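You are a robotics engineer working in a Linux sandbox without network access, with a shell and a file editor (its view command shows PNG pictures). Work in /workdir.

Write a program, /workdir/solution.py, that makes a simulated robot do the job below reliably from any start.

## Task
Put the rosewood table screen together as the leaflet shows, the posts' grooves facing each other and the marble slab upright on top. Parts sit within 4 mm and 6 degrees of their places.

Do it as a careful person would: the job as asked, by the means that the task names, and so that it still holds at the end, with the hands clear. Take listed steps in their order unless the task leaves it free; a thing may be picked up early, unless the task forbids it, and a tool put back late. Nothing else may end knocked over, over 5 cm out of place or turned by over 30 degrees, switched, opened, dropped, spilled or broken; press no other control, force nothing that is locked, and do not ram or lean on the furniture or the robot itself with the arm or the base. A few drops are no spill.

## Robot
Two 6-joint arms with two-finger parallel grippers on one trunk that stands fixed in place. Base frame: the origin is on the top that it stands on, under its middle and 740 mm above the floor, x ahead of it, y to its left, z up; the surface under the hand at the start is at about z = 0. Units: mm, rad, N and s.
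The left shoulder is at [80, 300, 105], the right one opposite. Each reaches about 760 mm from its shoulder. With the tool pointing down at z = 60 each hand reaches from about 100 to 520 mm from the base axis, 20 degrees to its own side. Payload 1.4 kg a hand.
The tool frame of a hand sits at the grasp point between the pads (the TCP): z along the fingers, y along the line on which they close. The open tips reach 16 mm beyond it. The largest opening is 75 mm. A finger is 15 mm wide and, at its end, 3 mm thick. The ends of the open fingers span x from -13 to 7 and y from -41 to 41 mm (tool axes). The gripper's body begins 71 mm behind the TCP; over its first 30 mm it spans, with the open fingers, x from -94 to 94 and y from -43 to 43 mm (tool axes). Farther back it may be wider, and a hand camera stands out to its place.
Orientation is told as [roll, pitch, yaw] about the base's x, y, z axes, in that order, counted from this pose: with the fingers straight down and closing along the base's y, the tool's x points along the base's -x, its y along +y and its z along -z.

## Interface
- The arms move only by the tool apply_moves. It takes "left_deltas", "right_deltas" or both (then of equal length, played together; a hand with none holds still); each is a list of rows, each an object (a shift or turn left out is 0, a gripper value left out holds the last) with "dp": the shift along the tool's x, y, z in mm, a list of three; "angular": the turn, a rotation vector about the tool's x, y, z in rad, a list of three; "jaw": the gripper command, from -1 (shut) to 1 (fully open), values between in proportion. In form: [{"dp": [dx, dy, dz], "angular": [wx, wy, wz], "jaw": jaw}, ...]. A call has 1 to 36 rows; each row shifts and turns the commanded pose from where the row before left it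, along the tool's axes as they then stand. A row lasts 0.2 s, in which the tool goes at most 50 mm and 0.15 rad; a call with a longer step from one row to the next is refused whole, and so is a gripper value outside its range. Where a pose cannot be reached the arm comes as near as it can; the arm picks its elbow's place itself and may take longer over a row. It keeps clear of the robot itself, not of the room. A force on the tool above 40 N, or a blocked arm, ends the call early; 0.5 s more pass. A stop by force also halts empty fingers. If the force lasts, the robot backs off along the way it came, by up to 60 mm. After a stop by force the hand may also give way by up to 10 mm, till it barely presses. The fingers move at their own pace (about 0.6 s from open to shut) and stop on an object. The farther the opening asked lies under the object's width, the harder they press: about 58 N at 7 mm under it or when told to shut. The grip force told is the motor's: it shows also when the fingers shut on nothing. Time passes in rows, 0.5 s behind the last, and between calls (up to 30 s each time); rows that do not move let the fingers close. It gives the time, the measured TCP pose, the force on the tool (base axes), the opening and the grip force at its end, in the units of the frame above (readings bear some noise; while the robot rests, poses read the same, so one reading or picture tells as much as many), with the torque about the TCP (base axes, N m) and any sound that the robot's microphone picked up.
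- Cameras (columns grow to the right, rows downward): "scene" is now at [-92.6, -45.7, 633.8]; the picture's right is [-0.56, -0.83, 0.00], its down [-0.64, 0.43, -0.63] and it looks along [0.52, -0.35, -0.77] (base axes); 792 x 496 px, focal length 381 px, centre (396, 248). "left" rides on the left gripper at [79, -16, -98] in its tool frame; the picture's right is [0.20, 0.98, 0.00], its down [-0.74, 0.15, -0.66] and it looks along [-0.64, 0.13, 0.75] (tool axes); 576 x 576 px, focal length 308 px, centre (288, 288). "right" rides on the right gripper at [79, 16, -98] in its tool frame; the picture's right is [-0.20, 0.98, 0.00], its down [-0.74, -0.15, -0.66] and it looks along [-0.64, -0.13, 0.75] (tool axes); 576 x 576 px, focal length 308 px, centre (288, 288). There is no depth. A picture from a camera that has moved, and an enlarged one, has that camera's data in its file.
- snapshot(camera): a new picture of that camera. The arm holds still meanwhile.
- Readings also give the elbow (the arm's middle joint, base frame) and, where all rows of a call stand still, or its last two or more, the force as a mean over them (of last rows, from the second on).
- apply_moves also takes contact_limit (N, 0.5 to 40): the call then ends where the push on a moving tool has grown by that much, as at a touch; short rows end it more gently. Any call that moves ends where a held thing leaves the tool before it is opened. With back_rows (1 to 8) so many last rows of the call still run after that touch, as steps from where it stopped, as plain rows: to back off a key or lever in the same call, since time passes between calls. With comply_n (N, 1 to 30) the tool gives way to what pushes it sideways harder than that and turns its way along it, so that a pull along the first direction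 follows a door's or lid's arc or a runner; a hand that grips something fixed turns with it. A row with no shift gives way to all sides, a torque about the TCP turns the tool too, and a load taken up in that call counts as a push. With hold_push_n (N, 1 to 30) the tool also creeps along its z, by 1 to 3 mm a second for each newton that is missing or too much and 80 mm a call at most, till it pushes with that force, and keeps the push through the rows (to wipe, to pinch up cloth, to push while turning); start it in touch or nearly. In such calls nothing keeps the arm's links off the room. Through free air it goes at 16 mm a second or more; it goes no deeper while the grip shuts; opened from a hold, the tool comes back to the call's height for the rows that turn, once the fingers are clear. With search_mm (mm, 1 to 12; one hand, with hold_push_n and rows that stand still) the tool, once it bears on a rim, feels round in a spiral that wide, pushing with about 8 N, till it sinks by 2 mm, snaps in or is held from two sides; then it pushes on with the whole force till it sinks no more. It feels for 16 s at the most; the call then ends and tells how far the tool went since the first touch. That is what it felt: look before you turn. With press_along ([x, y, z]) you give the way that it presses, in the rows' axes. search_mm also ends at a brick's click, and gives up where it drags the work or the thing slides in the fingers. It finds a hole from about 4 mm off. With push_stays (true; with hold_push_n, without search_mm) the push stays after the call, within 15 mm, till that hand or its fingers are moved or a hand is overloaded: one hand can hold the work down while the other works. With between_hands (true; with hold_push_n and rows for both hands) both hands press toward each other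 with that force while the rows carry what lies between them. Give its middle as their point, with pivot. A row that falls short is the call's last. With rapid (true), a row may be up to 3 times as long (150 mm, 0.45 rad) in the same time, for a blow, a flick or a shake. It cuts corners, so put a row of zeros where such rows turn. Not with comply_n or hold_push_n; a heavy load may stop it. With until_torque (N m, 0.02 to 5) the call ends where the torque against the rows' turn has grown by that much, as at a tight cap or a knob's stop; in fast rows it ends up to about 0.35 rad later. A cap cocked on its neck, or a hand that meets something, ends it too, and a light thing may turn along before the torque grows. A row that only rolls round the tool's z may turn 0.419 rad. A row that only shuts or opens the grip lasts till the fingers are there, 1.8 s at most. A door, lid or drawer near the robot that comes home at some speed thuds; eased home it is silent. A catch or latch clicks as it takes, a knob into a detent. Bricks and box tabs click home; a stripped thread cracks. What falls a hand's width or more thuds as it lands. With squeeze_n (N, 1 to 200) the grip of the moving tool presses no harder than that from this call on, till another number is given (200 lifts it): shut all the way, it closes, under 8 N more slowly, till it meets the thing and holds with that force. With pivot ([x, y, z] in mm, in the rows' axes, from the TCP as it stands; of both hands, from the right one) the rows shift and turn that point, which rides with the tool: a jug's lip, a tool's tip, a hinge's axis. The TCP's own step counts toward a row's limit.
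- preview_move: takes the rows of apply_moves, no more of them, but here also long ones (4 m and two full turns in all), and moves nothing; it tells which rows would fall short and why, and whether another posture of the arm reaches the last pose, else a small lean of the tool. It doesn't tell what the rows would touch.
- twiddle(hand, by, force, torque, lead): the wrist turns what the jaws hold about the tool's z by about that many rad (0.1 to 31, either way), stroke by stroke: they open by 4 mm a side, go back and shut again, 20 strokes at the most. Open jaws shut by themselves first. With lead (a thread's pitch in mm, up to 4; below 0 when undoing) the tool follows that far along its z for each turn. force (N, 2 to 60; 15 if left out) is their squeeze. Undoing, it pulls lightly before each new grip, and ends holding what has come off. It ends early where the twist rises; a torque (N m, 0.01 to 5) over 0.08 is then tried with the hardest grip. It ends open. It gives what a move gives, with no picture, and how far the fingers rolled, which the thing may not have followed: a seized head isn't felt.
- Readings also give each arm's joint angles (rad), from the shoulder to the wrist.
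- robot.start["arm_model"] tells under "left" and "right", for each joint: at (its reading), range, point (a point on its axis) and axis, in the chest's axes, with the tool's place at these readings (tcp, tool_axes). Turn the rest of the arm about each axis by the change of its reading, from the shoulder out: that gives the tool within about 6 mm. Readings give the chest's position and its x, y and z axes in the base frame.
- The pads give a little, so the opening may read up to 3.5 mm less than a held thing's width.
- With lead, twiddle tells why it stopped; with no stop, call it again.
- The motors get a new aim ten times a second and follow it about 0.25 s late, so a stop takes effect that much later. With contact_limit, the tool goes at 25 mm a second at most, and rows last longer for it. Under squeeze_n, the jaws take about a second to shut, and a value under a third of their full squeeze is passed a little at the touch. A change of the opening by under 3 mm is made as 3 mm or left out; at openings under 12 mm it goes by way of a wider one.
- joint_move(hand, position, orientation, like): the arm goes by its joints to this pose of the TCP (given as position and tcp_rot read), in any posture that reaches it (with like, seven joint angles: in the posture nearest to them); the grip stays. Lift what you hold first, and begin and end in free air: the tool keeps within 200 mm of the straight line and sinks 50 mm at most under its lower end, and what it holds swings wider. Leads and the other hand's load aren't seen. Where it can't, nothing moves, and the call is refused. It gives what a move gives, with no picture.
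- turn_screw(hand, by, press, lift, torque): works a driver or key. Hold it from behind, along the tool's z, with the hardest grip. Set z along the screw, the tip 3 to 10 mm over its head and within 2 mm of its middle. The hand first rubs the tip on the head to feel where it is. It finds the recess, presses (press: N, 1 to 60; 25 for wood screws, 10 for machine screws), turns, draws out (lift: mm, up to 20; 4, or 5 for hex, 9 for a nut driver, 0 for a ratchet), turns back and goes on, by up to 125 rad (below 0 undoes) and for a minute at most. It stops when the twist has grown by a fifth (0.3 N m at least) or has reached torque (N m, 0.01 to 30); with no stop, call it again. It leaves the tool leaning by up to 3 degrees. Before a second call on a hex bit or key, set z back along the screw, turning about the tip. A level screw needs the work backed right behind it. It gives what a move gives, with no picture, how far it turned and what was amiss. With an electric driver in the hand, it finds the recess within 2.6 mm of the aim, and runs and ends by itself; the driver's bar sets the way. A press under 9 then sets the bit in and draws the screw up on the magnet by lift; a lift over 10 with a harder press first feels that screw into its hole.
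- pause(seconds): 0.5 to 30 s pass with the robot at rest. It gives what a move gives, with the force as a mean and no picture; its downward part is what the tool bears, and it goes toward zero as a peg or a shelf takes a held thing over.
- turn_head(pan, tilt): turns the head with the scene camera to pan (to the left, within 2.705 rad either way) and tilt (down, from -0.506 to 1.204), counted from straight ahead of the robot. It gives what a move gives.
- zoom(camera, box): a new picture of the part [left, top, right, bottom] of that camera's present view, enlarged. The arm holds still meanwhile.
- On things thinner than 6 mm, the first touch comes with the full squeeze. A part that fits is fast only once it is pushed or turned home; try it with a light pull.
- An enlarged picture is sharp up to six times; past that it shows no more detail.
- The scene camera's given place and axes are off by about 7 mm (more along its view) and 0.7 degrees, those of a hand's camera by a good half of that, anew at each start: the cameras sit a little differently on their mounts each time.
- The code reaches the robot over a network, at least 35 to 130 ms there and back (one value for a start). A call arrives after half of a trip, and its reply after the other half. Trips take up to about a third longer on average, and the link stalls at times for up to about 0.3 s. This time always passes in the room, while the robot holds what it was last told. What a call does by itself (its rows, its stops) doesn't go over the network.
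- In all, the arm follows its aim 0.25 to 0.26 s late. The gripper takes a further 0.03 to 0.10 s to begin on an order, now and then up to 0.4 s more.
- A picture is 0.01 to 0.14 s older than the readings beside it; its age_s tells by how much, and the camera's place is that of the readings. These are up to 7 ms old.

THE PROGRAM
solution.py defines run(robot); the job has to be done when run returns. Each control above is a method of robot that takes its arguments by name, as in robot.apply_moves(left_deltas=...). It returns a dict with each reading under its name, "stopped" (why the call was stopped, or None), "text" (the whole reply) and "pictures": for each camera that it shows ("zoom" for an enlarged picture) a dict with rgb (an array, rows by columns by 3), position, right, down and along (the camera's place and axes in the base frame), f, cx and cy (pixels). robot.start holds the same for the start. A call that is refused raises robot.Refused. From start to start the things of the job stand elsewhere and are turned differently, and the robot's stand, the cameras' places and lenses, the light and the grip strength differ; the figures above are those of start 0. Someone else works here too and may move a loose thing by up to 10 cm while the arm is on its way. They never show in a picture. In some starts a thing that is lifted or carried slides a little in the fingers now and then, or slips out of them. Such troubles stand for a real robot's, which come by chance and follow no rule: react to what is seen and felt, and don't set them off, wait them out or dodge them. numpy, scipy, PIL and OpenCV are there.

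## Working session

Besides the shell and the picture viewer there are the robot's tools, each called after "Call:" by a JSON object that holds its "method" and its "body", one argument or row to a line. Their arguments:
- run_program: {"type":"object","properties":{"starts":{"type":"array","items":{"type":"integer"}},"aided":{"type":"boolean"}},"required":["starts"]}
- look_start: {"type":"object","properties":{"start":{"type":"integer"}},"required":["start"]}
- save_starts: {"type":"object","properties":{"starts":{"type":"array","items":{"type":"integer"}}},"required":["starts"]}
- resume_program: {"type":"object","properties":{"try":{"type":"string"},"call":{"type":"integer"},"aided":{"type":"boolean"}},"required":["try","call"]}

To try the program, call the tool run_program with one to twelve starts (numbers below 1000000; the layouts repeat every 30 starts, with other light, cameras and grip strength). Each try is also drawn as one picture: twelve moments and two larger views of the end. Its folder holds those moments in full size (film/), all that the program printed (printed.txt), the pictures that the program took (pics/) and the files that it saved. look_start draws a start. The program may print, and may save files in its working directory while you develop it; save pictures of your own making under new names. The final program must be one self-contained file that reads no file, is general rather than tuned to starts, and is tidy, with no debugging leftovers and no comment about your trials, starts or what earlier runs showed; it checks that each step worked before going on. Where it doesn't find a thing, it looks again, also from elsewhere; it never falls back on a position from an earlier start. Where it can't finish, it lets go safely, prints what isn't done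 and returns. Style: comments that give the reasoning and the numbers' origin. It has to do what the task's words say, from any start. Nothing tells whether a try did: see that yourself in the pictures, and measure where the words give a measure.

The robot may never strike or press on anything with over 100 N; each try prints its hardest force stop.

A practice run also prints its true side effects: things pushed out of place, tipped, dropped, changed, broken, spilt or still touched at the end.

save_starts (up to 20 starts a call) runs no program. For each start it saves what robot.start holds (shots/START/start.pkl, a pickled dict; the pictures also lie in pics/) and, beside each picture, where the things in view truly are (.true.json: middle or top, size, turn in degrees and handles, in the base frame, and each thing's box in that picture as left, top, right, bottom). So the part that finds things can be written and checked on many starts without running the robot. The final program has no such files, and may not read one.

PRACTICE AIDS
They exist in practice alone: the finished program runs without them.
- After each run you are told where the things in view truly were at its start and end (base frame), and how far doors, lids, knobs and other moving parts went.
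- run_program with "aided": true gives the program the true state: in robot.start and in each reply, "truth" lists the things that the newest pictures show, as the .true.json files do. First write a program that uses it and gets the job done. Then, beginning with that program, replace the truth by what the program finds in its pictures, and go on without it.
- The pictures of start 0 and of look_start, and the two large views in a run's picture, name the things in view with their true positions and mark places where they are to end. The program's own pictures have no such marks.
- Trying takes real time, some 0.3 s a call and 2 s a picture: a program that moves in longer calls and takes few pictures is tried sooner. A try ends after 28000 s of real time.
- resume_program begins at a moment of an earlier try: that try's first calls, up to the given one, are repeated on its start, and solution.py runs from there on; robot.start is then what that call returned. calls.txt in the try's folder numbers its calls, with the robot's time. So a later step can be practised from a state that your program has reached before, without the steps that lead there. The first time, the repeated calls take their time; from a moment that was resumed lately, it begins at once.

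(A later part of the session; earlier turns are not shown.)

View /workdir/runs/015_start20/film.png

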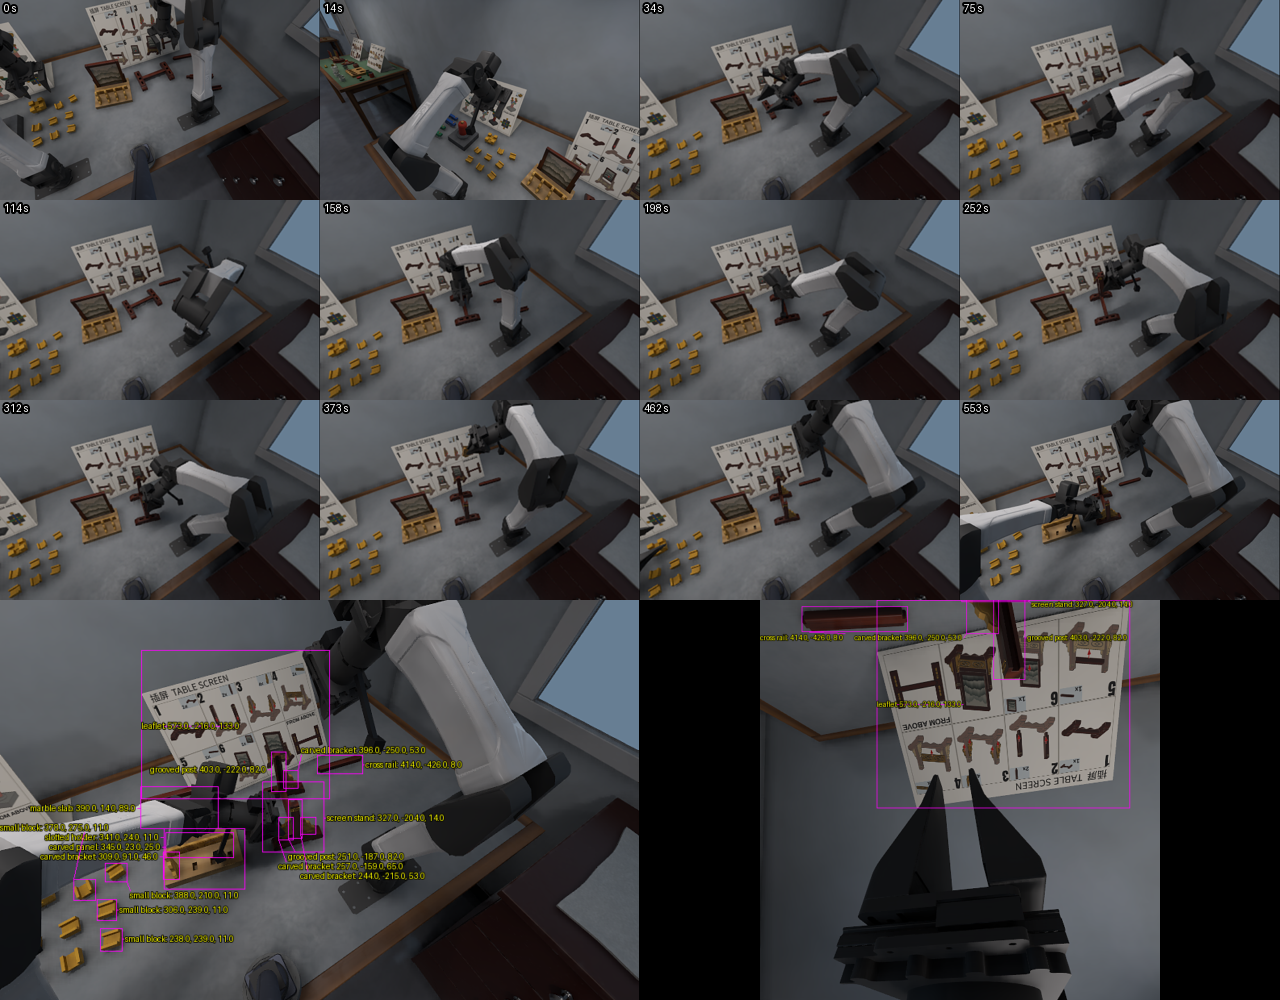

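```bash
cd /workdir; wc -l src/*.py; cat src/a_geometry.py src/b_parts.py src/c_body.py
```

```text
   223 src/a_geometry.py
   112 src/b_parts.py
   128 src/c_body.py
   171 src/d_belief.py
   285 src/e_vision.py
    79 src/f_grasps.py
   501 src/g_plan.py
   135 src/h_arm.py
   216 src/i_eyes.py
   226 src/j_job.py
  2076 total
"""Put the rosewood table screen together.

The leaflet's order is: stand, two posts, four brackets, panel, cross rail, marble slab.  Every
joint has about 0.5 mm of play and a chamfer of about 1.5 mm, while the arms' readings are off by
up to 20 mm.  So the program
  - fits edge models of the parts to pictures, and feeds the fits to one Kalman filter that holds
    the poses of the parts together with the errors of the arms and cameras;
  - plans each step (arm, grasp, way) against a relief of the table, and shifts or turns the stand
    where the wrists could not reach a seat otherwise;
  - lets each part down by position alone: the arms are so soft that an aim a few millimetres
    below a touch presses with a few newtons;
  - looks at each result, and plans the next step from what it sees.

Units are mm, rad and N.  A pose is a 4 x 4 matrix; a twist is three shifts and a rotation vector.
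"""
import functools
import itertools
from collections import namedtuple

import cv2
import numpy as np
from scipy.spatial import ConvexHull
from scipy.spatial.transform import Rotation

DEG = np.pi / 180
X, Y, Z = 0, 1, 2
UP = np.array([0.0, 0, 1])


class Trouble(Exception):
    """A step has gone wrong; what to do next has to be planned afresh."""


# ---------------------------------------------------------------------------------------------
# Rigid motions
# ---------------------------------------------------------------------------------------------

def shift(x=0.0, y=0.0, z=0.0):
    """Pose of a pure shift; arrays give an array of poses."""
    place = np.stack(np.broadcast_arrays(x, y, z), -1)
    pose = np.tile(np.eye(4), place.shape[:-1] + (1, 1))
    pose[..., :3, 3] = place
    return pose


def turn(axis, angle):
    """Pose of a pure turn about a coordinate axis; an array gives an array of poses."""
    pose = np.tile(np.eye(4), np.shape(angle) + (1, 1))
    i, j = (axis + 1) % 3, (axis + 2) % 3
    pose[..., i, i] = pose[..., j, j] = np.cos(angle)
    pose[..., j, i] = np.sin(angle)
    pose[..., i, j] = -np.sin(angle)
    return pose


def make_pose(rotation, place=(0, 0, 0)):
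    pose = np.eye(4)
    pose[:3, :3], pose[:3, 3] = rotation, place
    return pose


def twist(motion):
    return make_pose(cv2.Rodrigues(np.array(motion[3:], float))[0], motion[:3])


def untwist(pose):
    return np.r_[pose[:3, 3], Rotation.from_matrix(pose[:3, :3]).as_rotvec()]


def inverse(pose):
    return make_pose(pose[:3, :3].T, -pose[:3, :3].T @ pose[:3, 3])


def apply(pose, points):
    """The points moved by a pose, or by each of an array of poses."""
    return points @ np.swapaxes(pose[..., :3, :3], -1, -2) + pose[..., None, :3, 3]


def adjoint(pose):
    """Matrix that carries a twist from the pose's own frame to its parent's."""
    rotation = pose[:3, :3]
    return np.block([[rotation, np.cross(pose[:3, 3], rotation.T).T], [np.zeros((3, 3)), rotation]])


def gap(a, b):
    """Distance and angle between two poses."""
    motion = untwist(inverse(a) @ b)
    return np.linalg.norm(motion[:3]), np.linalg.norm(motion[3:])


def straight(a, b, step, angle=0.1):
    """Poses on the straight way from a to b, without a, at most a step and an angle apart."""
    motion = untwist(inverse(a) @ b)
    count = int(max(np.linalg.norm(motion[:3]) / step, np.linalg.norm(motion[3:]) / angle)) + 1
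    return np.array([a @ twist(motion * k / count) for k in range(1, count + 1)])


def unit(vectors):
    return vectors / (np.linalg.norm(vectors, axis=-1, keepdims=True) + 1e-12)


# ---------------------------------------------------------------------------------------------
# Shapes: unions of convex solids, each given by its corners
# ---------------------------------------------------------------------------------------------

def box(xs, ys, zs):
    return np.array(list(itertools.product(xs, ys, zs)), float)


def prism(outline, axis, ends):
    return np.array([np.insert(np.array(p, float), axis, end) for end in ends for p in outline])


def rod(centre, radius, axis, ends):
    """Eight-sided stand-in for a cylinder."""
    angles = (np.arange(8) + 0.5) * np.pi / 4
    return prism(centre + radius * np.c_[np.cos(angles), np.sin(angles)], axis, ends)


def chamfered(half_x, half_y, zs, below=(0, 0), above=(0, 0)):
    """Upright bar whose ends are chamfered by (width, height)."""
    levels = {(zs[0], below[0]), (zs[0] + below[1], 0), (zs[1] - above[1], 0), (zs[1], above[0])}
    return np.vstack([box((cut - half_x, half_x - cut), (cut - half_y, half_y - cut), [z])
                      for z, cut in sorted(levels)])


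def both(solids, axis):
    """The solids and their mirror images."""
    return solids + [solid * (1 - 2 * np.eye(3)[axis]) for solid in solids]


def faces_of(solids):
    """Outward face planes, an array of solids by faces by 4, filled up with repeats."""
    found = []
    for solid in solids:
        planes = ConvexHull(solid).equations
        same = np.abs(planes[:, None] - planes).max(2) < 1e-5
        found.append(planes[~np.tril(same, -1).any(1)])
    most = max(map(len, found))
    return np.array([planes[np.arange(most) % len(planes)] for planes in found])


class Body:
    """Solids with their faces, and a skin of points about a step apart for clearance checks."""

    def __init__(self, solids, step):
        self.solids, self.faces = solids, faces_of(solids)
        self.corners = np.vstack(solids)
        self.centre = (self.corners.min(0) + self.corners.max(0)) / 2
        self.radius = np.linalg.norm(self.corners - self.centre, axis=1).max()
        points = []
        for solid in solids:
            for a, b, c in solid[ConvexHull(solid).simplices]:
                n = int(2 * max(np.linalg.norm(side) for side in (a - b, b - c, c - a)) / step) + 1
                i, j = np.tril_indices(n + 1)
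                points.append(a + np.outer(i, b - a) / n + np.outer(j, c - b) / n)
        points = np.vstack(points)
        thinned = points[np.unique(points // step, axis=0, return_index=True)[1]]
        self.skin = np.vstack([self.corners, thinned])

    def holds(self, points, grow=0.0):
        return ((self.faces[..., :3] @ points.T + self.faces[..., 3:]).max(1) < grow).any(0)

    def hides(self, eye, points, grow=0.0, beyond=1.0):
        """Whether it meets the lines of sight to the points, lengthened `beyond` times."""
        hidden = np.zeros(len(points), bool)
        near = np.linalg.norm(np.cross(unit(points - eye), self.centre - eye), axis=1)
        near = near < self.radius + 2 * grow
        if near.any():
            rate = self.faces[..., :3] @ (points[near] - eye).T
            rate[np.abs(rate) < 1e-9] = 1e-9
            cross = (grow - self.faces[..., :3] @ eye - self.faces[..., 3])[..., None] / rate
            enters = np.where(rate < 0, cross, 0).max(1)
            leaves = np.where(rate > 0, cross, beyond).min(1)
            hidden[near] = (np.maximum(enters, 0) < np.minimum(leaves, beyond)).any(0)
        return hidden


class Shape(Body):
    """A thing's body, with sample points along the edges that a camera can see.

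    `holes` add the rims of mortises.  Edges of the solids numbered in `rounded` show only where
    they are the outline.
    """

    def __init__(self, solids, colour, holes=(), rounded=(), step=2.0):
        super().__init__(solids, 3 * step)
        self.colour = colour
        samples = []
        for number, solid in enumerate([*solids, *holes]):
            planes = faces_of([solid])[0]
            on = np.abs(solid @ planes[:, :3].T + planes[:, 3]) < 1e-5
            for i, j in itertools.combinations(range(len(solid)), 2):
                length = np.linalg.norm(solid[j] - solid[i])
                if (on[i] & on[j]).sum() >= 2 and length > 2.4:
                    way = (solid[j] - solid[i]) / length
                    count = max(1, round((length - 1.5) / step))
                    for along in 0.75 + (np.arange(count) + 0.5) / count * (length - 1.5):
                        samples.append([*(solid[i] + along * way), *way, count, number in rounded])
        samples = np.array(samples)
        # Where solids join flush there is no edge: half of a small circle round it is material.
        points, ways = samples[:, :3], samples[:, 3:6]
        across = unit(np.cross(ways, [0.31, 0.57, 0.76]))
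        circle = np.vstack([points + 0.1 * (np.cos(a) * across + np.sin(a) * np.cross(ways, across))
                            for a in np.arange(36) * 10 * DEG])
        material = self.holds(circle) & ~Body(holes, 10).holds(circle) if holes else self.holds(circle)
        filled = material.reshape(36, -1).mean(0)
        samples = samples[(np.abs(filled - 0.5) > 0.06) & (filled > 0.05) & (filled < 0.9)]
        self.points, self.ways = samples[:, :3], samples[:, 3:6]
        self.siblings, self.rounded = samples[:, 6], samples[:, 7] > 0

    def seen_from(self, eye):
        """Which samples show from the eye, and which of them are on the outline."""
        sight = unit(self.points - eye)
        across = np.cross(sight, self.ways)
        shown = (np.linalg.norm(across, axis=1) > 0.3) & ~self.hides(eye, self.points - 0.5 * sight)
        outline = np.zeros(len(shown), bool)
        points, across = self.points[shown], 0.3 * unit(across[shown])
        outline[shown] = (self.hides(eye, points + across, beyond=3)
                          != self.hides(eye, points - across, beyond=3))
        return shown & (outline | ~self.rounded), outline


# ---------------------------------------------------------------------------------------------
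# The kit.  All sizes were measured in enlarged pictures of the parts, to about 0.2 mm.
# ---------------------------------------------------------------------------------------------

FOOT_TOP = 27.6        # height of the stand's feet and beam
POST_X = 78.0          # centre mortises, from the middle of the stand
BRACKET_Y = 29.0       # outer mortises, from the middle of a foot
POST_LENGTH = 125.0    # above the shoulder
PANEL_HEIGHT = 38.4
RAIL_HEIGHT = 16.0
SLAB_HEIGHT = 165.0
HOLDER_TOP = 20.8
LEAFLET_TOP = (135.0, 265.0)    # its upper edge, behind and above the lower one


def stand_shape():
    """x along the beam, origin on the table."""
    width = (64.1, 92.0)
    end = prism([(47.8, 0), (63.3, 0), (63.3, 9), (60.9, 16.7), (47.8, 24)], X, width)
    foot = [box(width, (-47.8, 47.8), (3.9, FOOT_TOP))]
    foot += both([end, box(width, (34.5, 47.8), (0, 3.9))], Y)
    beam = box((-64.1, 64.1), (-8.8, 8.8), (14, FOOT_TOP))
    mortises = [box((-6.25, 6.25), (-6.25, 6.25), (9, FOOT_TOP)) + [POST_X, 0, 0]]
    mortises += both([box((-4.25, 4.25), (-9.25, 9.25), (13, FOOT_TOP)) + [POST_X, BRACKET_Y, 0]], Y)
    return Shape(both(foot, X) + [beam], 'rosewood', holes=both(mortises, X))


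def post_shape():
    """Upright, groove toward +x, origin at the shoulder above the square tenon."""
    length = (0, POST_LENGTH)
    return Shape([box((-9, 4), (-10, 10), length), *both([box((4, 9), (4.5, 10), length)], Y),
                  chamfered(6, 6, (-18, 0), below=(1.5, 2))], 'rosewood')


def bracket_shape():
    """Upright, straight edge toward +x, origin at the shoulder above the tenon."""
    carved = [(-16.5, 0), (-17.5, 7), (-13.5, 14.5), (-5.8, 20.5), (-5.5, 31), (-2, 40), (6, 45),
              (7, 55), (11.5, 62), (17.9, 62.7)]
    slices = [prism([low, high, (18, high[1]), (18, low[1])], Y, (-4, 4))
              for low, high in zip(carved, carved[1:])]
    return Shape(slices + [chamfered(9, 4, (-14, 0), below=(1.3, 2))], 'boxwood')


def panel_shape():
    """x along it, origin under its middle (as for the rail and the slab)."""
    return Shape([chamfered(73.5, 4, (0, PANEL_HEIGHT), (1.3, 2.5), (1.3, 2.5))], 'boxwood')


def rail_shape():
    section = [(y * side, z) for side in (-1, 1) for y, z in ((7.8, 0), (9, 1.2), (9, 14.8), (7.8, 16))]
    return Shape([prism(section, X, (-68.2, 68.2)),
                  chamfered(73.5, 4, (0, RAIL_HEIGHT), (1.3, 2), (1.3, 2))], 'rosewood', rounded=[0])


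def slab_shape():
    return Shape([box((-67.8, 67.8), (-7, 7), (0, SLAB_HEIGHT)),
                  chamfered(73.5, 4, (0, 70), below=(1.3, 2.5))], 'rosewood')


def holder_shape():
    """x from the brackets toward the slab, origin on the table under the panel."""
    return Shape([box((-71.7, 64.6), (-86, 86), (0, HOLDER_TOP))], 'boxwood')


def leaflet_shape():
    """An easel, y away from the reader, origin under the middle of its front edge."""
    ridge = [np.multiply(LEAFLET_TOP, k / 6) for k in range(7)] + [(193, 0)]
    slices = [np.unique(prism([a, b, (b[0], 0), (a[0], 0)], X, (-210, 210)), axis=0)
              for a, b in zip(ridge, ridge[1:])]
    return Shape(slices, 'paper', step=8.0)


SHAPES = {'stand': stand_shape(), 'post': post_shape(), 'bracket': bracket_shape(),
          'panel': panel_shape(), 'rail': rail_shape(), 'slab': slab_shape(),
          'holder': holder_shape(), 'leaflet': leaflet_shape()}


def kind_of(name):
    """Things and seats of one kind are told apart by a number: 'post1', 'post2'."""
    return name.rstrip('0123456789')


def shape_of(name):
    return SHAPES[kind_of(name)]


# How things rest on the table, with the middle of their footprint over the origin.
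RESTS = {'post': [shift(53.5, 0, 9) @ turn(Y, -90 * DEG)], 'bracket': [shift(z=14)],
         **{kind: [np.eye(4)] for kind in ('stand', 'rail', 'holder', 'leaflet')}}

# Where the parts stand in the holder as it is delivered.
SLOTS = {**{f'bracket{n + 1}': shift(-48, y, HOLDER_TOP) for n, y in enumerate((-60, -20, 20, 60))},
         'panel': shift(0, 0, 6) @ turn(Z, 90 * DEG), 'slab': shift(46.4, 0, 6) @ turn(Z, 90 * DEG)}

# Where they belong on the stand: grooves and straight edges face inward.
SEATS = {'post1': shift(POST_X, 0, FOOT_TOP) @ turn(Z, np.pi), 'post2': shift(-POST_X, 0, FOOT_TOP),
         **{f'bracket{n + 1}': shift(x * POST_X, y * BRACKET_Y, FOOT_TOP) @ turn(Z, -y * 90 * DEG)
            for n, (x, y) in enumerate(((1, 1), (-1, 1), (1, -1), (-1, -1)))},
         'panel': shift(z=FOOT_TOP), 'rail': shift(z=FOOT_TOP + PANEL_HEIGHT),
         'slab': shift(z=FOOT_TOP + PANEL_HEIGHT + RAIL_HEIGHT)}
ORDER = ('post', 'bracket', 'panel', 'rail', 'slab')

# How far a part travels from the mouth of its mortise or grooves down to its seat.
TRAVEL = {'post': 18.0, 'bracket': 14.0, 'panel': POST_LENGTH, 'rail': POST_LENGTH - PANEL_HEIGHT,
          'slab': POST_LENGTH - PANEL_HEIGHT - RAIL_HEIGHT}

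# Turns that leave a part as it was.
HALF_TURN = turn(Z, np.pi)
BOTH_WAYS = np.array([np.eye(4), HALF_TURN])
SYMMETRIES = {'post': BOTH_WAYS[:1], 'bracket': BOTH_WAYS[:1], 'panel': BOTH_WAYS, 'rail': BOTH_WAYS, 'slab': BOTH_WAYS}


# ---------------------------------------------------------------------------------------------
# The robot's body.  Link lengths and joint ranges are those of robot.start["arm_model"]; the
# angles here are counted as yaw, shoulder, elbow, wrist pitch, wrist side and roll.
# ---------------------------------------------------------------------------------------------

SIDES = ('right', 'left')
WIDEST = 75.0
JOINT_LOW = np.array([-2.58, -1.536, 0.035, -1.536, -1.536, -2.059])
JOINT_HIGH = np.array([2.58, 2.059, 3.054, 1.536, 1.536, 2.059])
JOINT_AXES = (Z, Y, Y, Y, X, Z)
SHOULDER, UPPER_ARM, FOREARM, WRIST_DROP = (20.0, 105.0), 264.0, (245.0, 60.0), 74.0
WRIST_TO_TCP = np.array([44.0, 0, 166.25])
PARKED = np.array([0, -0.35, 1.4, 1.4, 0, 0])    # drawn in, with the hand 300 mm up
FINGERS_DOWN = turn(Y, np.pi)    # the tool's orientation at roll, pitch and yaw 0


class Linkage:
    """An arm's kinematics, given where its base stands and what its joint readings are off by.

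    Joint readings `q` and poses may also be arrays of them.
    """

    def __init__(self, side, base, offsets=0.0):
        self.side, self.base, self.offsets = side, base, offsets

    def links(self, q):
        """Poses of turret, upper arm, forearm, the three wrist links and the tool."""
        q = q + self.offsets
        turret = self.base @ turn(Z, q[..., 0])
        upper = turret @ shift(SHOULDER[0], 0, SHOULDER[1]) @ turn(Y, q[..., 1])
        fore = upper @ shift(z=UPPER_ARM) @ turn(Y, q[..., 2] - np.pi / 2)
        pitch = fore @ shift(FOREARM[0], 0, FOREARM[1]) @ turn(Y, q[..., 3] - np.pi / 2)
        sway = pitch @ shift(z=-WRIST_DROP) @ turn(X, q[..., 4])
        roll = sway @ turn(Z, q[..., 5])
        return turret, upper, fore, pitch, sway, roll, roll @ FINGERS_DOWN @ shift(*WRIST_TO_TCP)

    def tool(self, q):
        return self.links(q)[-1]

    def joints(self, pose):
        """Joint readings for a pose of the tool; NaN where it is too near or too far."""
        pose = inverse(self.base) @ pose
        rotation = pose[..., :3, :3]
        x, y, z = np.moveaxis(pose[..., :3, 3] - rotation @ WRIST_TO_TCP, -1, 0)
        yaw = np.arctan2(y, x)
        cos, sin = np.cos(yaw)[..., None], np.sin(yaw)[..., None]
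        outward = cos * rotation[..., 0, :] + sin * rotation[..., 1, :]
        sideways = cos * rotation[..., 1, :] - sin * rotation[..., 0, :]
        sway = np.arcsin(np.clip(sideways[..., 2], -1, 1))
        pitch = np.arctan2(-outward[..., 2], -rotation[..., 2, 2])
        roll = np.arctan2(-sideways[..., 0], sideways[..., 1])
        out = np.hypot(x, y) - SHOULDER[0] + WRIST_DROP * np.sin(pitch)
        up = z - SHOULDER[1] + WRIST_DROP * np.cos(pitch)
        fore, span = np.hypot(*FOREARM), np.hypot(out, up)
        # Nearly stretched, or with the wrist close to the turret's axis, the arm is hard to steer.
        span = np.where((span < 0.985 * (UPPER_ARM + fore)) & (np.hypot(x, y) > 110), span, np.nan)
        at_shoulder = np.clip((UPPER_ARM ** 2 + span ** 2 - fore ** 2) / (2 * UPPER_ARM * span), -1, 1)
        at_elbow = np.clip((UPPER_ARM ** 2 + fore ** 2 - span ** 2) / (2 * UPPER_ARM * fore), -1, 1)
        shoulder = np.arctan2(out, up) - np.arccos(at_shoulder)
        elbow = np.pi - np.arccos(at_elbow) + np.arctan2(FOREARM[1], FOREARM[0])
        return np.stack([yaw, shoulder, elbow, pitch + np.pi - shoulder - elbow, sway, roll], -1) - self.offsets

    def between(self, start, goal, step, angle=0.12):
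        """Joints from start (left out) to goal, so close that the tool keeps to step and angle."""
        tools = self.tool(np.linspace(start, goal, 11))
        gaps = np.array([gap(a, b) for a, b in zip(tools, tools[1:])])
        return np.linspace(start, goal, int(10 * (gaps / [step, angle]).max()) + 2)[1:]

    def bodies(self, q, opening):
        """The moving bodies with their poses in the base frame."""
        links = self.links(q)
        return ([(body, links[-1] @ pose) for body, pose in hand_bodies(self.side, opening)]
                + [(body, links[link]) for link, body in LINKS.items()])


NOMINAL = {'right': Linkage('right', shift(60, -300)), 'left': Linkage('left', shift(60, 300))}


def slack(q):
    """Angle to the nearest end of a joint's range; negative where the pose is out of reach."""
    return np.nan_to_num(np.minimum(q - JOINT_LOW, JOINT_HIGH - q).min(-1), nan=-1.0)


def leaning(azimuth, tilt, roll=0):
    """Tool whose fingers point down and, by the tilt, toward the azimuth (all in degrees).

    With roll 0 the camera is on the side opposite the azimuth: the low side, if tilt > 0.
    """
    return turn(Z, azimuth * DEG) @ turn(Y, -tilt * DEG) @ FINGERS_DOWN @ turn(Z, roll * DEG)


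def finger_body(sign):
    """A finger in the tool frame, shut; from sections (z, x of the sloping back edge, thickness)."""
    pieces = (((17, -13, 3), (-10, -40, 9), (-28, -58, 16)),
              ((-28, -58, 16), (-44, -80, 32), (-50, -95, 33), (-60, -95, 33)))
    return Body([np.vstack([box((back, 6), (0, sign * thick), [z]) for z, back, thick in sections])
                 for sections in pieces], 5)


def camera_body(y):
    stalk = np.vstack([box([-20], (-4, 4), (-121, -111)), box([84], (y - 5, y + 5), (-109, -99))])
    return Body([stalk, rod((85, -105), 14.5, Y, (y - 12, y + 12))], 6)


# Outlines of the hand and the links, measured in pictures and rounded outward.
FINGERS = {sign: finger_body(sign) for sign in (1, -1)}
PALM = Body([box((-95, 6), (-43, 43), (-75, -55)), box((-95, -70), (-14, 14), (-100, -75)),
             rod((-44, 0), 32, Z, (-190, -75))], 8)
CAMERAS = {'right': camera_body(17.5), 'left': camera_body(-17.5)}
TURRET = Body([rod((0, 0), 50, Z, (0, 140)), box((-32, 42), (-102, 102), (0, 8))], 30)
TRUNK = Body([rod((-5, 0), 58, Z, (0, 40)), rod((-15, 0), 45, Z, (0, 300))], 30)
LINKS = {1: Body([rod((0, 0), 38, Z, (-30, 230)), rod((0, UPPER_ARM), 44, Y, (-48, 48))], 25),
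         2: Body([np.vstack([box((-25, 40), (-45, 45), (0, 80)), box([110], (-40, 40), (30, 90))]),
                  rod((0, FOREARM[1]), 34, X, (110, 280))], 25),
         3: Body([box((-38, 38), (-40, 40), (-74, 36)), rod((0, -WRIST_DROP), 37, X, (-40, 88))], 20)}


def hand_bodies(side, opening):
    """The bodies of a hand with their poses in the tool frame."""
    return ([(finger, shift(y=sign * opening / 2)) for sign, finger in FINGERS.items()]
            + [(PALM, np.eye(4)), (CAMERAS[side], np.eye(4))])


@functools.lru_cache(None)
def hand_skin(side, opening):
    return np.vstack([apply(pose, body.skin) for body, pose in hand_bodies(side, opening)])
```

```bash
cd /workdir; cat src/d_belief.py src/f_grasps.py src/h_arm.py
```

```text
# ---------------------------------------------------------------------------------------------
# What is believed: where things are, and how the robot's readings err
# ---------------------------------------------------------------------------------------------

# A joint's true angle is its reading plus these terms.  Each row gives the spread, in degrees,
# for the six joints; the sizes come from fitting the terms to many views of a thing at rest.
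JOINT_TERMS = DEG * np.array([
    [0.6, 0.6, 0.8, 2.2, 1.8, 1.8],           # a fixed offset
    [0.0, 0.05, 0.08, 0.3, 0.3, 0.3],         # bending, per N m of the weight's torque
    [0.0, 0.15, 0.0, 0.15, 0.15, 0.1],        # play, taken up on the side of that torque
    [0.07, 0.05, 0.05, 0.07, 0.07, 0.15],     # play, taken up by the last motion
    [0.1, 0.1, 0.15, 0.25, 0.2, 0.15],        # per rad away from the working posture
    [0.1, 0.07, 0.09, 0.15, 0.12, 0.15]])     # the rest, which holds only near one posture
USUAL_BENDING = DEG * np.array([0, 0.04, 0.14, 0.45, 0, 0])
WORKING_POSTURE = np.array([0, 0.3, 1.6, 0.8, 0, 0])
REST_RANGE = 0.6       # rad of joint motion over which that rest is forgotten
# Rough weights in N: (link, weight, place in the link's frame).
LINK_WEIGHTS = ((1, 13.7, (0, 0, 132)), (2, 9.8, (122, 0, 30)), (3, 4.4, (0, 0, -74)),
                (4, 3.9, (0, 0, -30)), (6, 5.9, (-39, 0, -81)))


def spread(shifts, degrees):
    """Covariance of a twist from standard deviations along and about the axes."""
    return np.diag(np.r_[np.ones(3) * shifts, np.ones(3) * degrees * DEG] ** 2)


def on_table(name, pose, millimetres, degrees):
    """Covariance, in its own frame, of a thing that can only shift and turn on the table."""
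    into = adjoint(make_pose(pose[:3, :3].T, shape_of(name).centre))
    return into @ spread([millimetres, millimetres, 0.1], np.array([0.05, 0.05, degrees])) @ into.T


class Belief:
    """An error-state Kalman filter over a tree of frames.

    Cameras and things are nodes with a pose relative to a parent: the base (None), a hand, the
    head, the holder or the stand.  A hand's pose follows from its arm's base, the joint readings
    and the error terms above.  One fit of a thing in a picture corrects everything on the way between the two.
    """

    def __init__(self):
        self.cov = np.zeros((0, 0))
        self.slots, self.parent, self.local = {}, {}, {}
        self.terms, self.joints, self.lag, self.opening, self.load = {}, {}, {}, {}, {}
        for side in SIDES:
            self.reset(side, np.diag(JOINT_TERMS.ravel() ** 2))
            self.terms[side] = np.zeros(JOINT_TERMS.shape)
            self.terms[side][1] = USUAL_BENDING
            self.lag[side], self.load[side] = np.zeros(6), 0.0
            # An arm's base was found up to 17 mm and 1 degree from where the readings have it.
            self.put(f'{side} base', None, NOMINAL[side].base, spread([12, 12, 5], np.array([0.4, 0.8, 0.2])))

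    def reset(self, name, cov):
        """Forget how the name's error was tied to the others, and give it this covariance."""
        if name not in self.slots:
            self.slots[name] = slice(len(self.cov), len(self.cov) + len(cov))
            self.cov = np.pad(self.cov, (0, len(cov)))
        slot = self.slots[name]
        self.cov[slot], self.cov[:, slot] = 0, 0
        self.cov[slot, slot] = cov

    def put(self, name, parent, pose, cov):
        self.parent[name], self.local[name] = parent, pose
        self.reset(name, cov)

    def drop(self, name):
        for member in self.family(name):
            del self.parent[member], self.local[member]

    def loosen(self, name, cov):
        self.cov[self.slots[name], self.slots[name]] += cov

    def things(self):
        return [name for name in self.parent if kind_of(name) in SHAPES]

    def family(self, name):
        return [name] + [other for other in self.things() if self.parent[other] == name]

    def scene(self):
        """Poses in the base frame of all things that are not in a hand."""
        return {name: self.pose(name) for name in self.things() if self.parent[name] not in SIDES}

    def read_arm(self, side, joints, aimed, opening):
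        """Take in new readings of an arm, and the joint angles that it was aimed at."""
        moved = np.linalg.norm(joints - self.joints.get(side, joints))
        keep = np.exp(-moved / REST_RANGE)
        rest = slice(self.slots[side].stop - 6, self.slots[side].stop)
        self.terms[side][-1] *= keep
        self.cov[rest] *= keep
        self.cov[:, rest] *= keep
        self.cov[rest, rest] += (1 - keep ** 2) * np.diag(JOINT_TERMS[-1] ** 2)
        self.joints[side], self.opening[side] = joints, opening
        self.lag[side] = np.tanh(np.nan_to_num(aimed - joints) / 0.004)

    def factors(self, side, q):
        """What each error term is multiplied by at these joint readings."""
        links = NOMINAL[side].links(q)
        weights = (*LINK_WEIGHTS, (6, self.load[side], (0, 0, 0)))
        torque = np.zeros(6)
        for link, weight, place in weights:
            point = links[link][:3] @ [*place, 1]
            for joint in range(min(link + 1, 6)):
                arm, axis = point - links[joint][:3, 3], links[joint][:3, JOINT_AXES[joint]]
                torque[joint] += weight * (arm[0] * axis[1] - arm[1] * axis[0]) / 1000
        return np.array([np.ones(6), torque, np.tanh(torque / 0.04), self.lag[side],
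                         q - WORKING_POSTURE, np.ones(6)])

    def linkage(self, side, near=WORKING_POSTURE):
        """The arm's true kinematics near a posture."""
        return Linkage(side, self.local[f'{side} base'], (self.terms[side] * self.factors(side, near)).sum(0))

    def frame(self, name):
        """Pose in the base frame, and its twist there for each error of the state."""
        if name is None:
            return np.eye(4), np.zeros((6, len(self.cov)))
        if name in SIDES:
            q, rates = self.joints[name], self.frame(f'{name} base')[1]
            factors, links = self.factors(name, q), self.linkage(name, q).links(q)
            axes = np.array([adjoint(link)[:, 3 + axis] for link, axis in zip(links, JOINT_AXES)]).T
            rates[:, self.slots[name]] = np.hstack([axes * row for row in factors])
            return links[-1], rates
        pose, rates = self.frame(self.parent[name])
        pose = pose @ self.local[name]
        rates[:, self.slots[name]] = adjoint(pose)
        return pose, rates

    def pose(self, name):
        if name is None:
            return np.eye(4)
        if name in SIDES:
            return self.linkage(name, self.joints[name]).tool(self.joints[name])
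        return self.pose(self.parent[name]) @ self.local[name]

    def relative(self, observer, name):
        """The name's pose as seen from the observer, and its own-frame twist for each error."""
        (near, near_rates), (far, far_rates) = self.frame(observer), self.frame(name)
        return inverse(near) @ far, adjoint(inverse(far)) @ (far_rates - near_rates)

    def doubt(self, observer, name):
        """Covariance of that relative pose."""
        rates = self.relative(observer, name)[1]
        return rates @ self.cov @ rates.T

    def observe(self, observer, name, measured, information):
        """Iterated Kalman update with a measured relative pose and its information matrix."""
        applied = np.zeros(len(self.cov))
        for _ in range(3):
            pose, rates = self.relative(observer, name)
            linked = self.cov @ rates.T
            gain = linked @ np.linalg.solve(np.eye(6) + information @ rates @ linked, information)
            step = gain @ (untwist(inverse(pose) @ measured) + rates @ applied) - applied
            applied += step
            for node in self.parent:
                self.local[node] = self.local[node] @ twist(step[self.slots[node]])
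            for side in SIDES:
                self.terms[side] += step[self.slots[side]].reshape(JOINT_TERMS.shape)
        self.cov -= gain @ linked.T
        self.cov = (self.cov + self.cov.T) / 2

    def bodies(self):
        """Name, body and pose of everything that can stand in a camera's way."""
        found = [(name, shape_of(name), self.pose(name)) for name in self.things()]
        for side in SIDES:
            q = self.joints[side]
            found += [(side, *piece) for piece in self.linkage(side, q).bodies(q, self.opening[side])]
        return found + [('trunk', *piece) for piece in self.fixed_bodies()]

    def fixed_bodies(self):
        return [(TRUNK, np.eye(4))] + [(TURRET, self.local[f'{side} base']) for side in SIDES]


# ---------------------------------------------------------------------------------------------
# Ways to hold each part
# ---------------------------------------------------------------------------------------------

Grasp = namedtuple('Grasp', 'pose width opening cost')    # the tool's pose in the part's frame
TIP_HALF = 9.5         # half the width of a fingertip
TIP_CLEAR = 3.3        # left between a fingertip and what the part lies on


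def grasp_at(tip, azimuth, tilt, width, cost=0.0, roll=0):
    """Grasp with the middle of the fingertips at this point of the part."""
    # The thin parts stand close together in the holder, so the fingers open less for them.
    opening = width + (12 if width < 10 else 16)
    return Grasp(shift(*tip) @ leaning(azimuth, tilt, roll) @ shift(3.5, 0, -17), width, opening, cost)


def tip_height(floor, tilt):
    return floor + TIP_CLEAR + TIP_HALF * abs(np.sin(tilt * DEG))


def post_grasps():
    grasps = []
    for azimuth in (0, 90, 180, 270):
        half, width = (9, 20) if azimuth % 180 == 0 else (10, 18)
        # From the side: to raise a post that lies (the hand cannot be quite level over the
        # stand, hence the tilts below 90), or only to lay it down elsewhere.
        # The camera sees only up to 80 mm toward the tenon, and the mortise should be in view.
        sides = [(tilt, z, 0, max((z + 26) * np.sin(tilt * DEG) - 58, 0) / 4)
                 for tilt in (48, 55, 63, 72) for z in (34, 44, 55, 70)]
        sides += [(tilt, 55, roll, 1.0) for tilt in (90, 110) for roll in (0, 180)] + [(70, 55, 180, 1.0)]
        for tilt, z, roll, cost in sides:
            tip = turn(Z, azimuth * DEG)[:3, :3] @ [-tip_height(-half, 90 - tilt), 0, z]
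            grasps.append(grasp_at(tip, azimuth, tilt, width, cost, roll))
        # From above: to turn a post that stands.
        for tilt in (12, 24, 36, 48):
            tip = turn(Z, azimuth * DEG)[:3, :3] @ [tilt / 5, 0, POST_LENGTH - 26]
            grasps.append(grasp_at(tip, azimuth, tilt, width, 0.5))
    return grasps


def bracket_grasps():
    """The fingers have to stay off the post, which is 1 mm from the straight edge.

    Either their sloping back edge is toward it, with the hand tilted so that this edge is
    upright, or their straight front edge is, with the camera above the post.  Where the holder
    allows neither, an upright hand takes the bracket out and stands it on the table.
    """
    return ([grasp_at((x, 0, z), 0, tilt, 8, (8 - x) / 5)
             for tilt in (42, 48, 55) for x, z in ((8, 20), (8, 30), (3, 15))]
            + [grasp_at((4.5, 0, z), 180, tilt, 8, 0.5) for tilt in (-30, -20, -10, 0) for z in (20, 30)]
            + [grasp_at((7, 0, z), 0, tilt, 8) for tilt in (0, 12, 24, 34) for z in (20, 32)])


def bar_grasps(floor, width):
    """Panel and rail; held off the middle, the hand fits lower between the posts."""
    return [grasp_at((x, 0, tip_height(floor, tilt)), 0, tilt, width, abs(x) / 30)
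            for tilt in (-15, 0, 8, 15, 22, 30, 40) for x in (-48, -36, -24, -12, 0)]


def stand_grasps():
    """By the middle of the beam, which is over its centre of mass."""
    return [grasp_at((0, 0, tip_height(5, tilt)), 0, tilt, 17.6, abs(tilt) / 30) for tilt in (-15, 0, 20, 35)]


def from_both_ends(grasps):
    return grasps + [grasp._replace(pose=HALF_TURN @ grasp.pose) for grasp in grasps]


GRASPS = {'post': post_grasps(), 'bracket': bracket_grasps(),
          'panel': from_both_ends(bar_grasps(HOLDER_TOP - SLOTS['panel'][2, 3], 8)),
          'rail': from_both_ends(bar_grasps(0, 18)),
          # By the top of the frame, over its centre of mass; so high up the hand has to lean.
          'slab': from_both_ends([grasp_at((12, 0, SLAB_HEIGHT - 17), 0, tilt, 14) for tilt in (34, 42, 50, 58)]),
          'stand': from_both_ends(stand_grasps())}
# With a post in it the stand is dragged by the end of a foot, or by the beam while there is room.
DRAG_GRASPS = GRASPS['stand'] + from_both_ends([grasp_at((x, -42, tip_height(1, tilt)), 90, tilt, 28, 2.0)
                                                for x in (-POST_X, POST_X) for tilt in (44, 52)])


# ---------------------------------------------------------------------------------------------
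# Moving an arm
# ---------------------------------------------------------------------------------------------

MOST_ROWS = 36
CREEP = 3.0            # mm a row; at this even pace the joints' friction stays the same
RUN_UP = 12.0          # mm of such motion after which the friction has settled


class Arm:
    """Goals are true poses of the tool.  The aim sent to the motors differs from the goal by the
    believed error of the readings, and by a lead that makes up for friction and sag."""

    def __init__(self, robot, belief, side):
        self.robot, self.belief, self.side, self.nominal = robot, belief, side, NOMINAL[side]
        self.aim, self.aim_known = self.reading(robot.start), False
        self.lead = np.zeros(6)
        self.mirror = np.array([-1, 1, 1, 1, -1, -1]) if side == 'left' else np.ones(6)
        self.note(robot.start)
        # At the start the fingertips are within some millimetres of where they are read.
        belief.observe(None, side, self.aim, np.diag([1, 1, 1, 0, 0, 0]) / 4.0 ** 2)

    def reading(self, reply):
        rotation = Rotation.from_euler('xyz', reply[f'{self.side}_tcp_rot']).as_matrix()
        return make_pose(rotation, reply[f'{self.side}_position']) @ FINGERS_DOWN

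    def note(self, reply):
        """Take in a reply.  Joint and tool readings bear separate noise, so both are used."""
        told = np.array(reply[f'{self.side}_joint angles'])
        told = self.mirror * np.r_[told[[0, 1, 3, 4]], np.pi / 2 - told[5], -told[6]]
        solved = self.nominal.joints(self.reading(reply))
        self.note_joints(told if np.isnan(solved).any() else (told + solved) / 2,
                         reply[f'{self.side}_gripper_width'])

    def note_joints(self, joints, opening):
        self.belief.read_arm(self.side, joints, self.nominal.joints(self.aim), opening)

    def pose(self):
        return self.belief.pose(self.side)

    def joints(self):
        return self.belief.joints[self.side]

    def opening(self):
        return self.belief.opening[self.side]

    def play(self, rows):
        reply = self.robot.apply_moves(**{f'{self.side}_deltas': rows})
        if reply['stopped']:
            self.aim, self.aim_known = self.reading(reply), False
        self.note(reply)
        if reply['stopped']:
            raise Trouble(f"the {self.side} arm was stopped: {reply['stopped']}")

    def send(self, corners, step):
        """Move the aim straight through these poses, at this many mm a row or less."""
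        corners = [self.aim, *corners]
        aims = [aim for a, b in zip(corners, corners[1:]) for aim in straight(a, b, step, min(step / 100, 0.14))]
        for first in range(0, len(aims), MOST_ROWS):
            rows = []
            for aim in aims[first:first + MOST_ROWS]:
                motion, self.aim = untwist(inverse(self.aim) @ aim), aim
                rows.append({'dp': motion[:3].tolist(), 'angular': motion[3:].tolist()})
            self.play(rows)

    def set_opening(self, opening):
        self.play([{'jaw': 2 * opening / WIDEST - 1}])

    def joints_for(self, goal):
        """What the joints will read when the tool is truly at the goal."""
        q = self.joints()
        for _ in range(2):
            q = self.belief.linkage(self.side, q).joints(goal)
            if slack(q) < -0.02:
                raise Trouble(f'a pose is out of reach of the {self.side} arm')
        return q

    def aim_for(self, goal):
        return self.nominal.tool(np.clip(self.joints_for(goal) + self.lead, JOINT_LOW + 0.005, JOINT_HIGH - 0.005))

    def line(self, goals, step=CREEP):
        """Go straight to one goal, or through several, at this many mm a row."""
        self.send([self.aim_for(goal) for goal in np.reshape(goals, (-1, 4, 4))], step)

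    def swing(self, goal):
        """Go to these joint readings, all joints evenly; only for free air."""
        self.lead = np.zeros(6)
        self.send(self.nominal.tool(self.nominal.between(self.joints(), goal, 30)), 40.0)
        # Rows only add to the robot's own aim, which is not told; a joint move sets it outright.
        if not self.aim_known or np.abs(goal - self.joints()).max() > 0.06:
            goal = goal * self.mirror
            self.note(self.robot.joint_move(
                hand=self.side, position=self.aim[:3, 3].tolist(),
                orientation=Rotation.from_matrix((self.aim @ FINGERS_DOWN)[:3, :3]).as_euler('xyz').tolist(),
                like=[goal[0], goal[1], 0.0, goal[2], goal[3], np.pi / 2 - goal[4], -goal[5]]))
            self.aim_known = True

    def travel(self, space, q, skin, margins):
        """Go round the obstacles to these joint angles, keeping the widest margin that allows it."""
        for margin in margins:
            corners = space.route(self.joints(), q, skin, margin)
            if corners:
                for corner in corners:
                    self.swing(corner)
                return True
        return False

    def miss(self, goal, point=(0, 0, 0)):
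        """From where this point of the tool is, to where it should be."""
        return (goal - self.pose())[:3] @ [*point, 1]

    def learn(self, goal):
        """Add what the joints fall short of the goal to the lead."""
        self.lead = np.clip(self.lead + self.joints_for(goal) - self.joints(), -0.06, 0.06)

    def turn_back(self):
        """Friction changes sides when the motion does."""
        self.lead *= -0.5

    def settle(self, goal, back, tolerance, point=(0, 0, 0)):
        """Come to the goal from the direction `back`, until the point is true across that direction.

        Friction holds the joints up to 2 mm short, on the side they came from.  Arriving just as
        the arm will go on makes that shortfall repeat, so that the lead can take it out.
        """
        behind = shift(*RUN_UP * unit(back)) @ goal
        for _ in range(7):
            start, end = self.aim_for(behind), self.aim_for(goal)
            self.send([start, *straight(start, end, CREEP + 0.1)], 8.0)
            miss = self.miss(goal, point)
            if np.linalg.norm(np.cross(miss, unit(back))) < tolerance and np.linalg.norm(miss) < 3 * tolerance:
                return
            self.learn(goal)
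```

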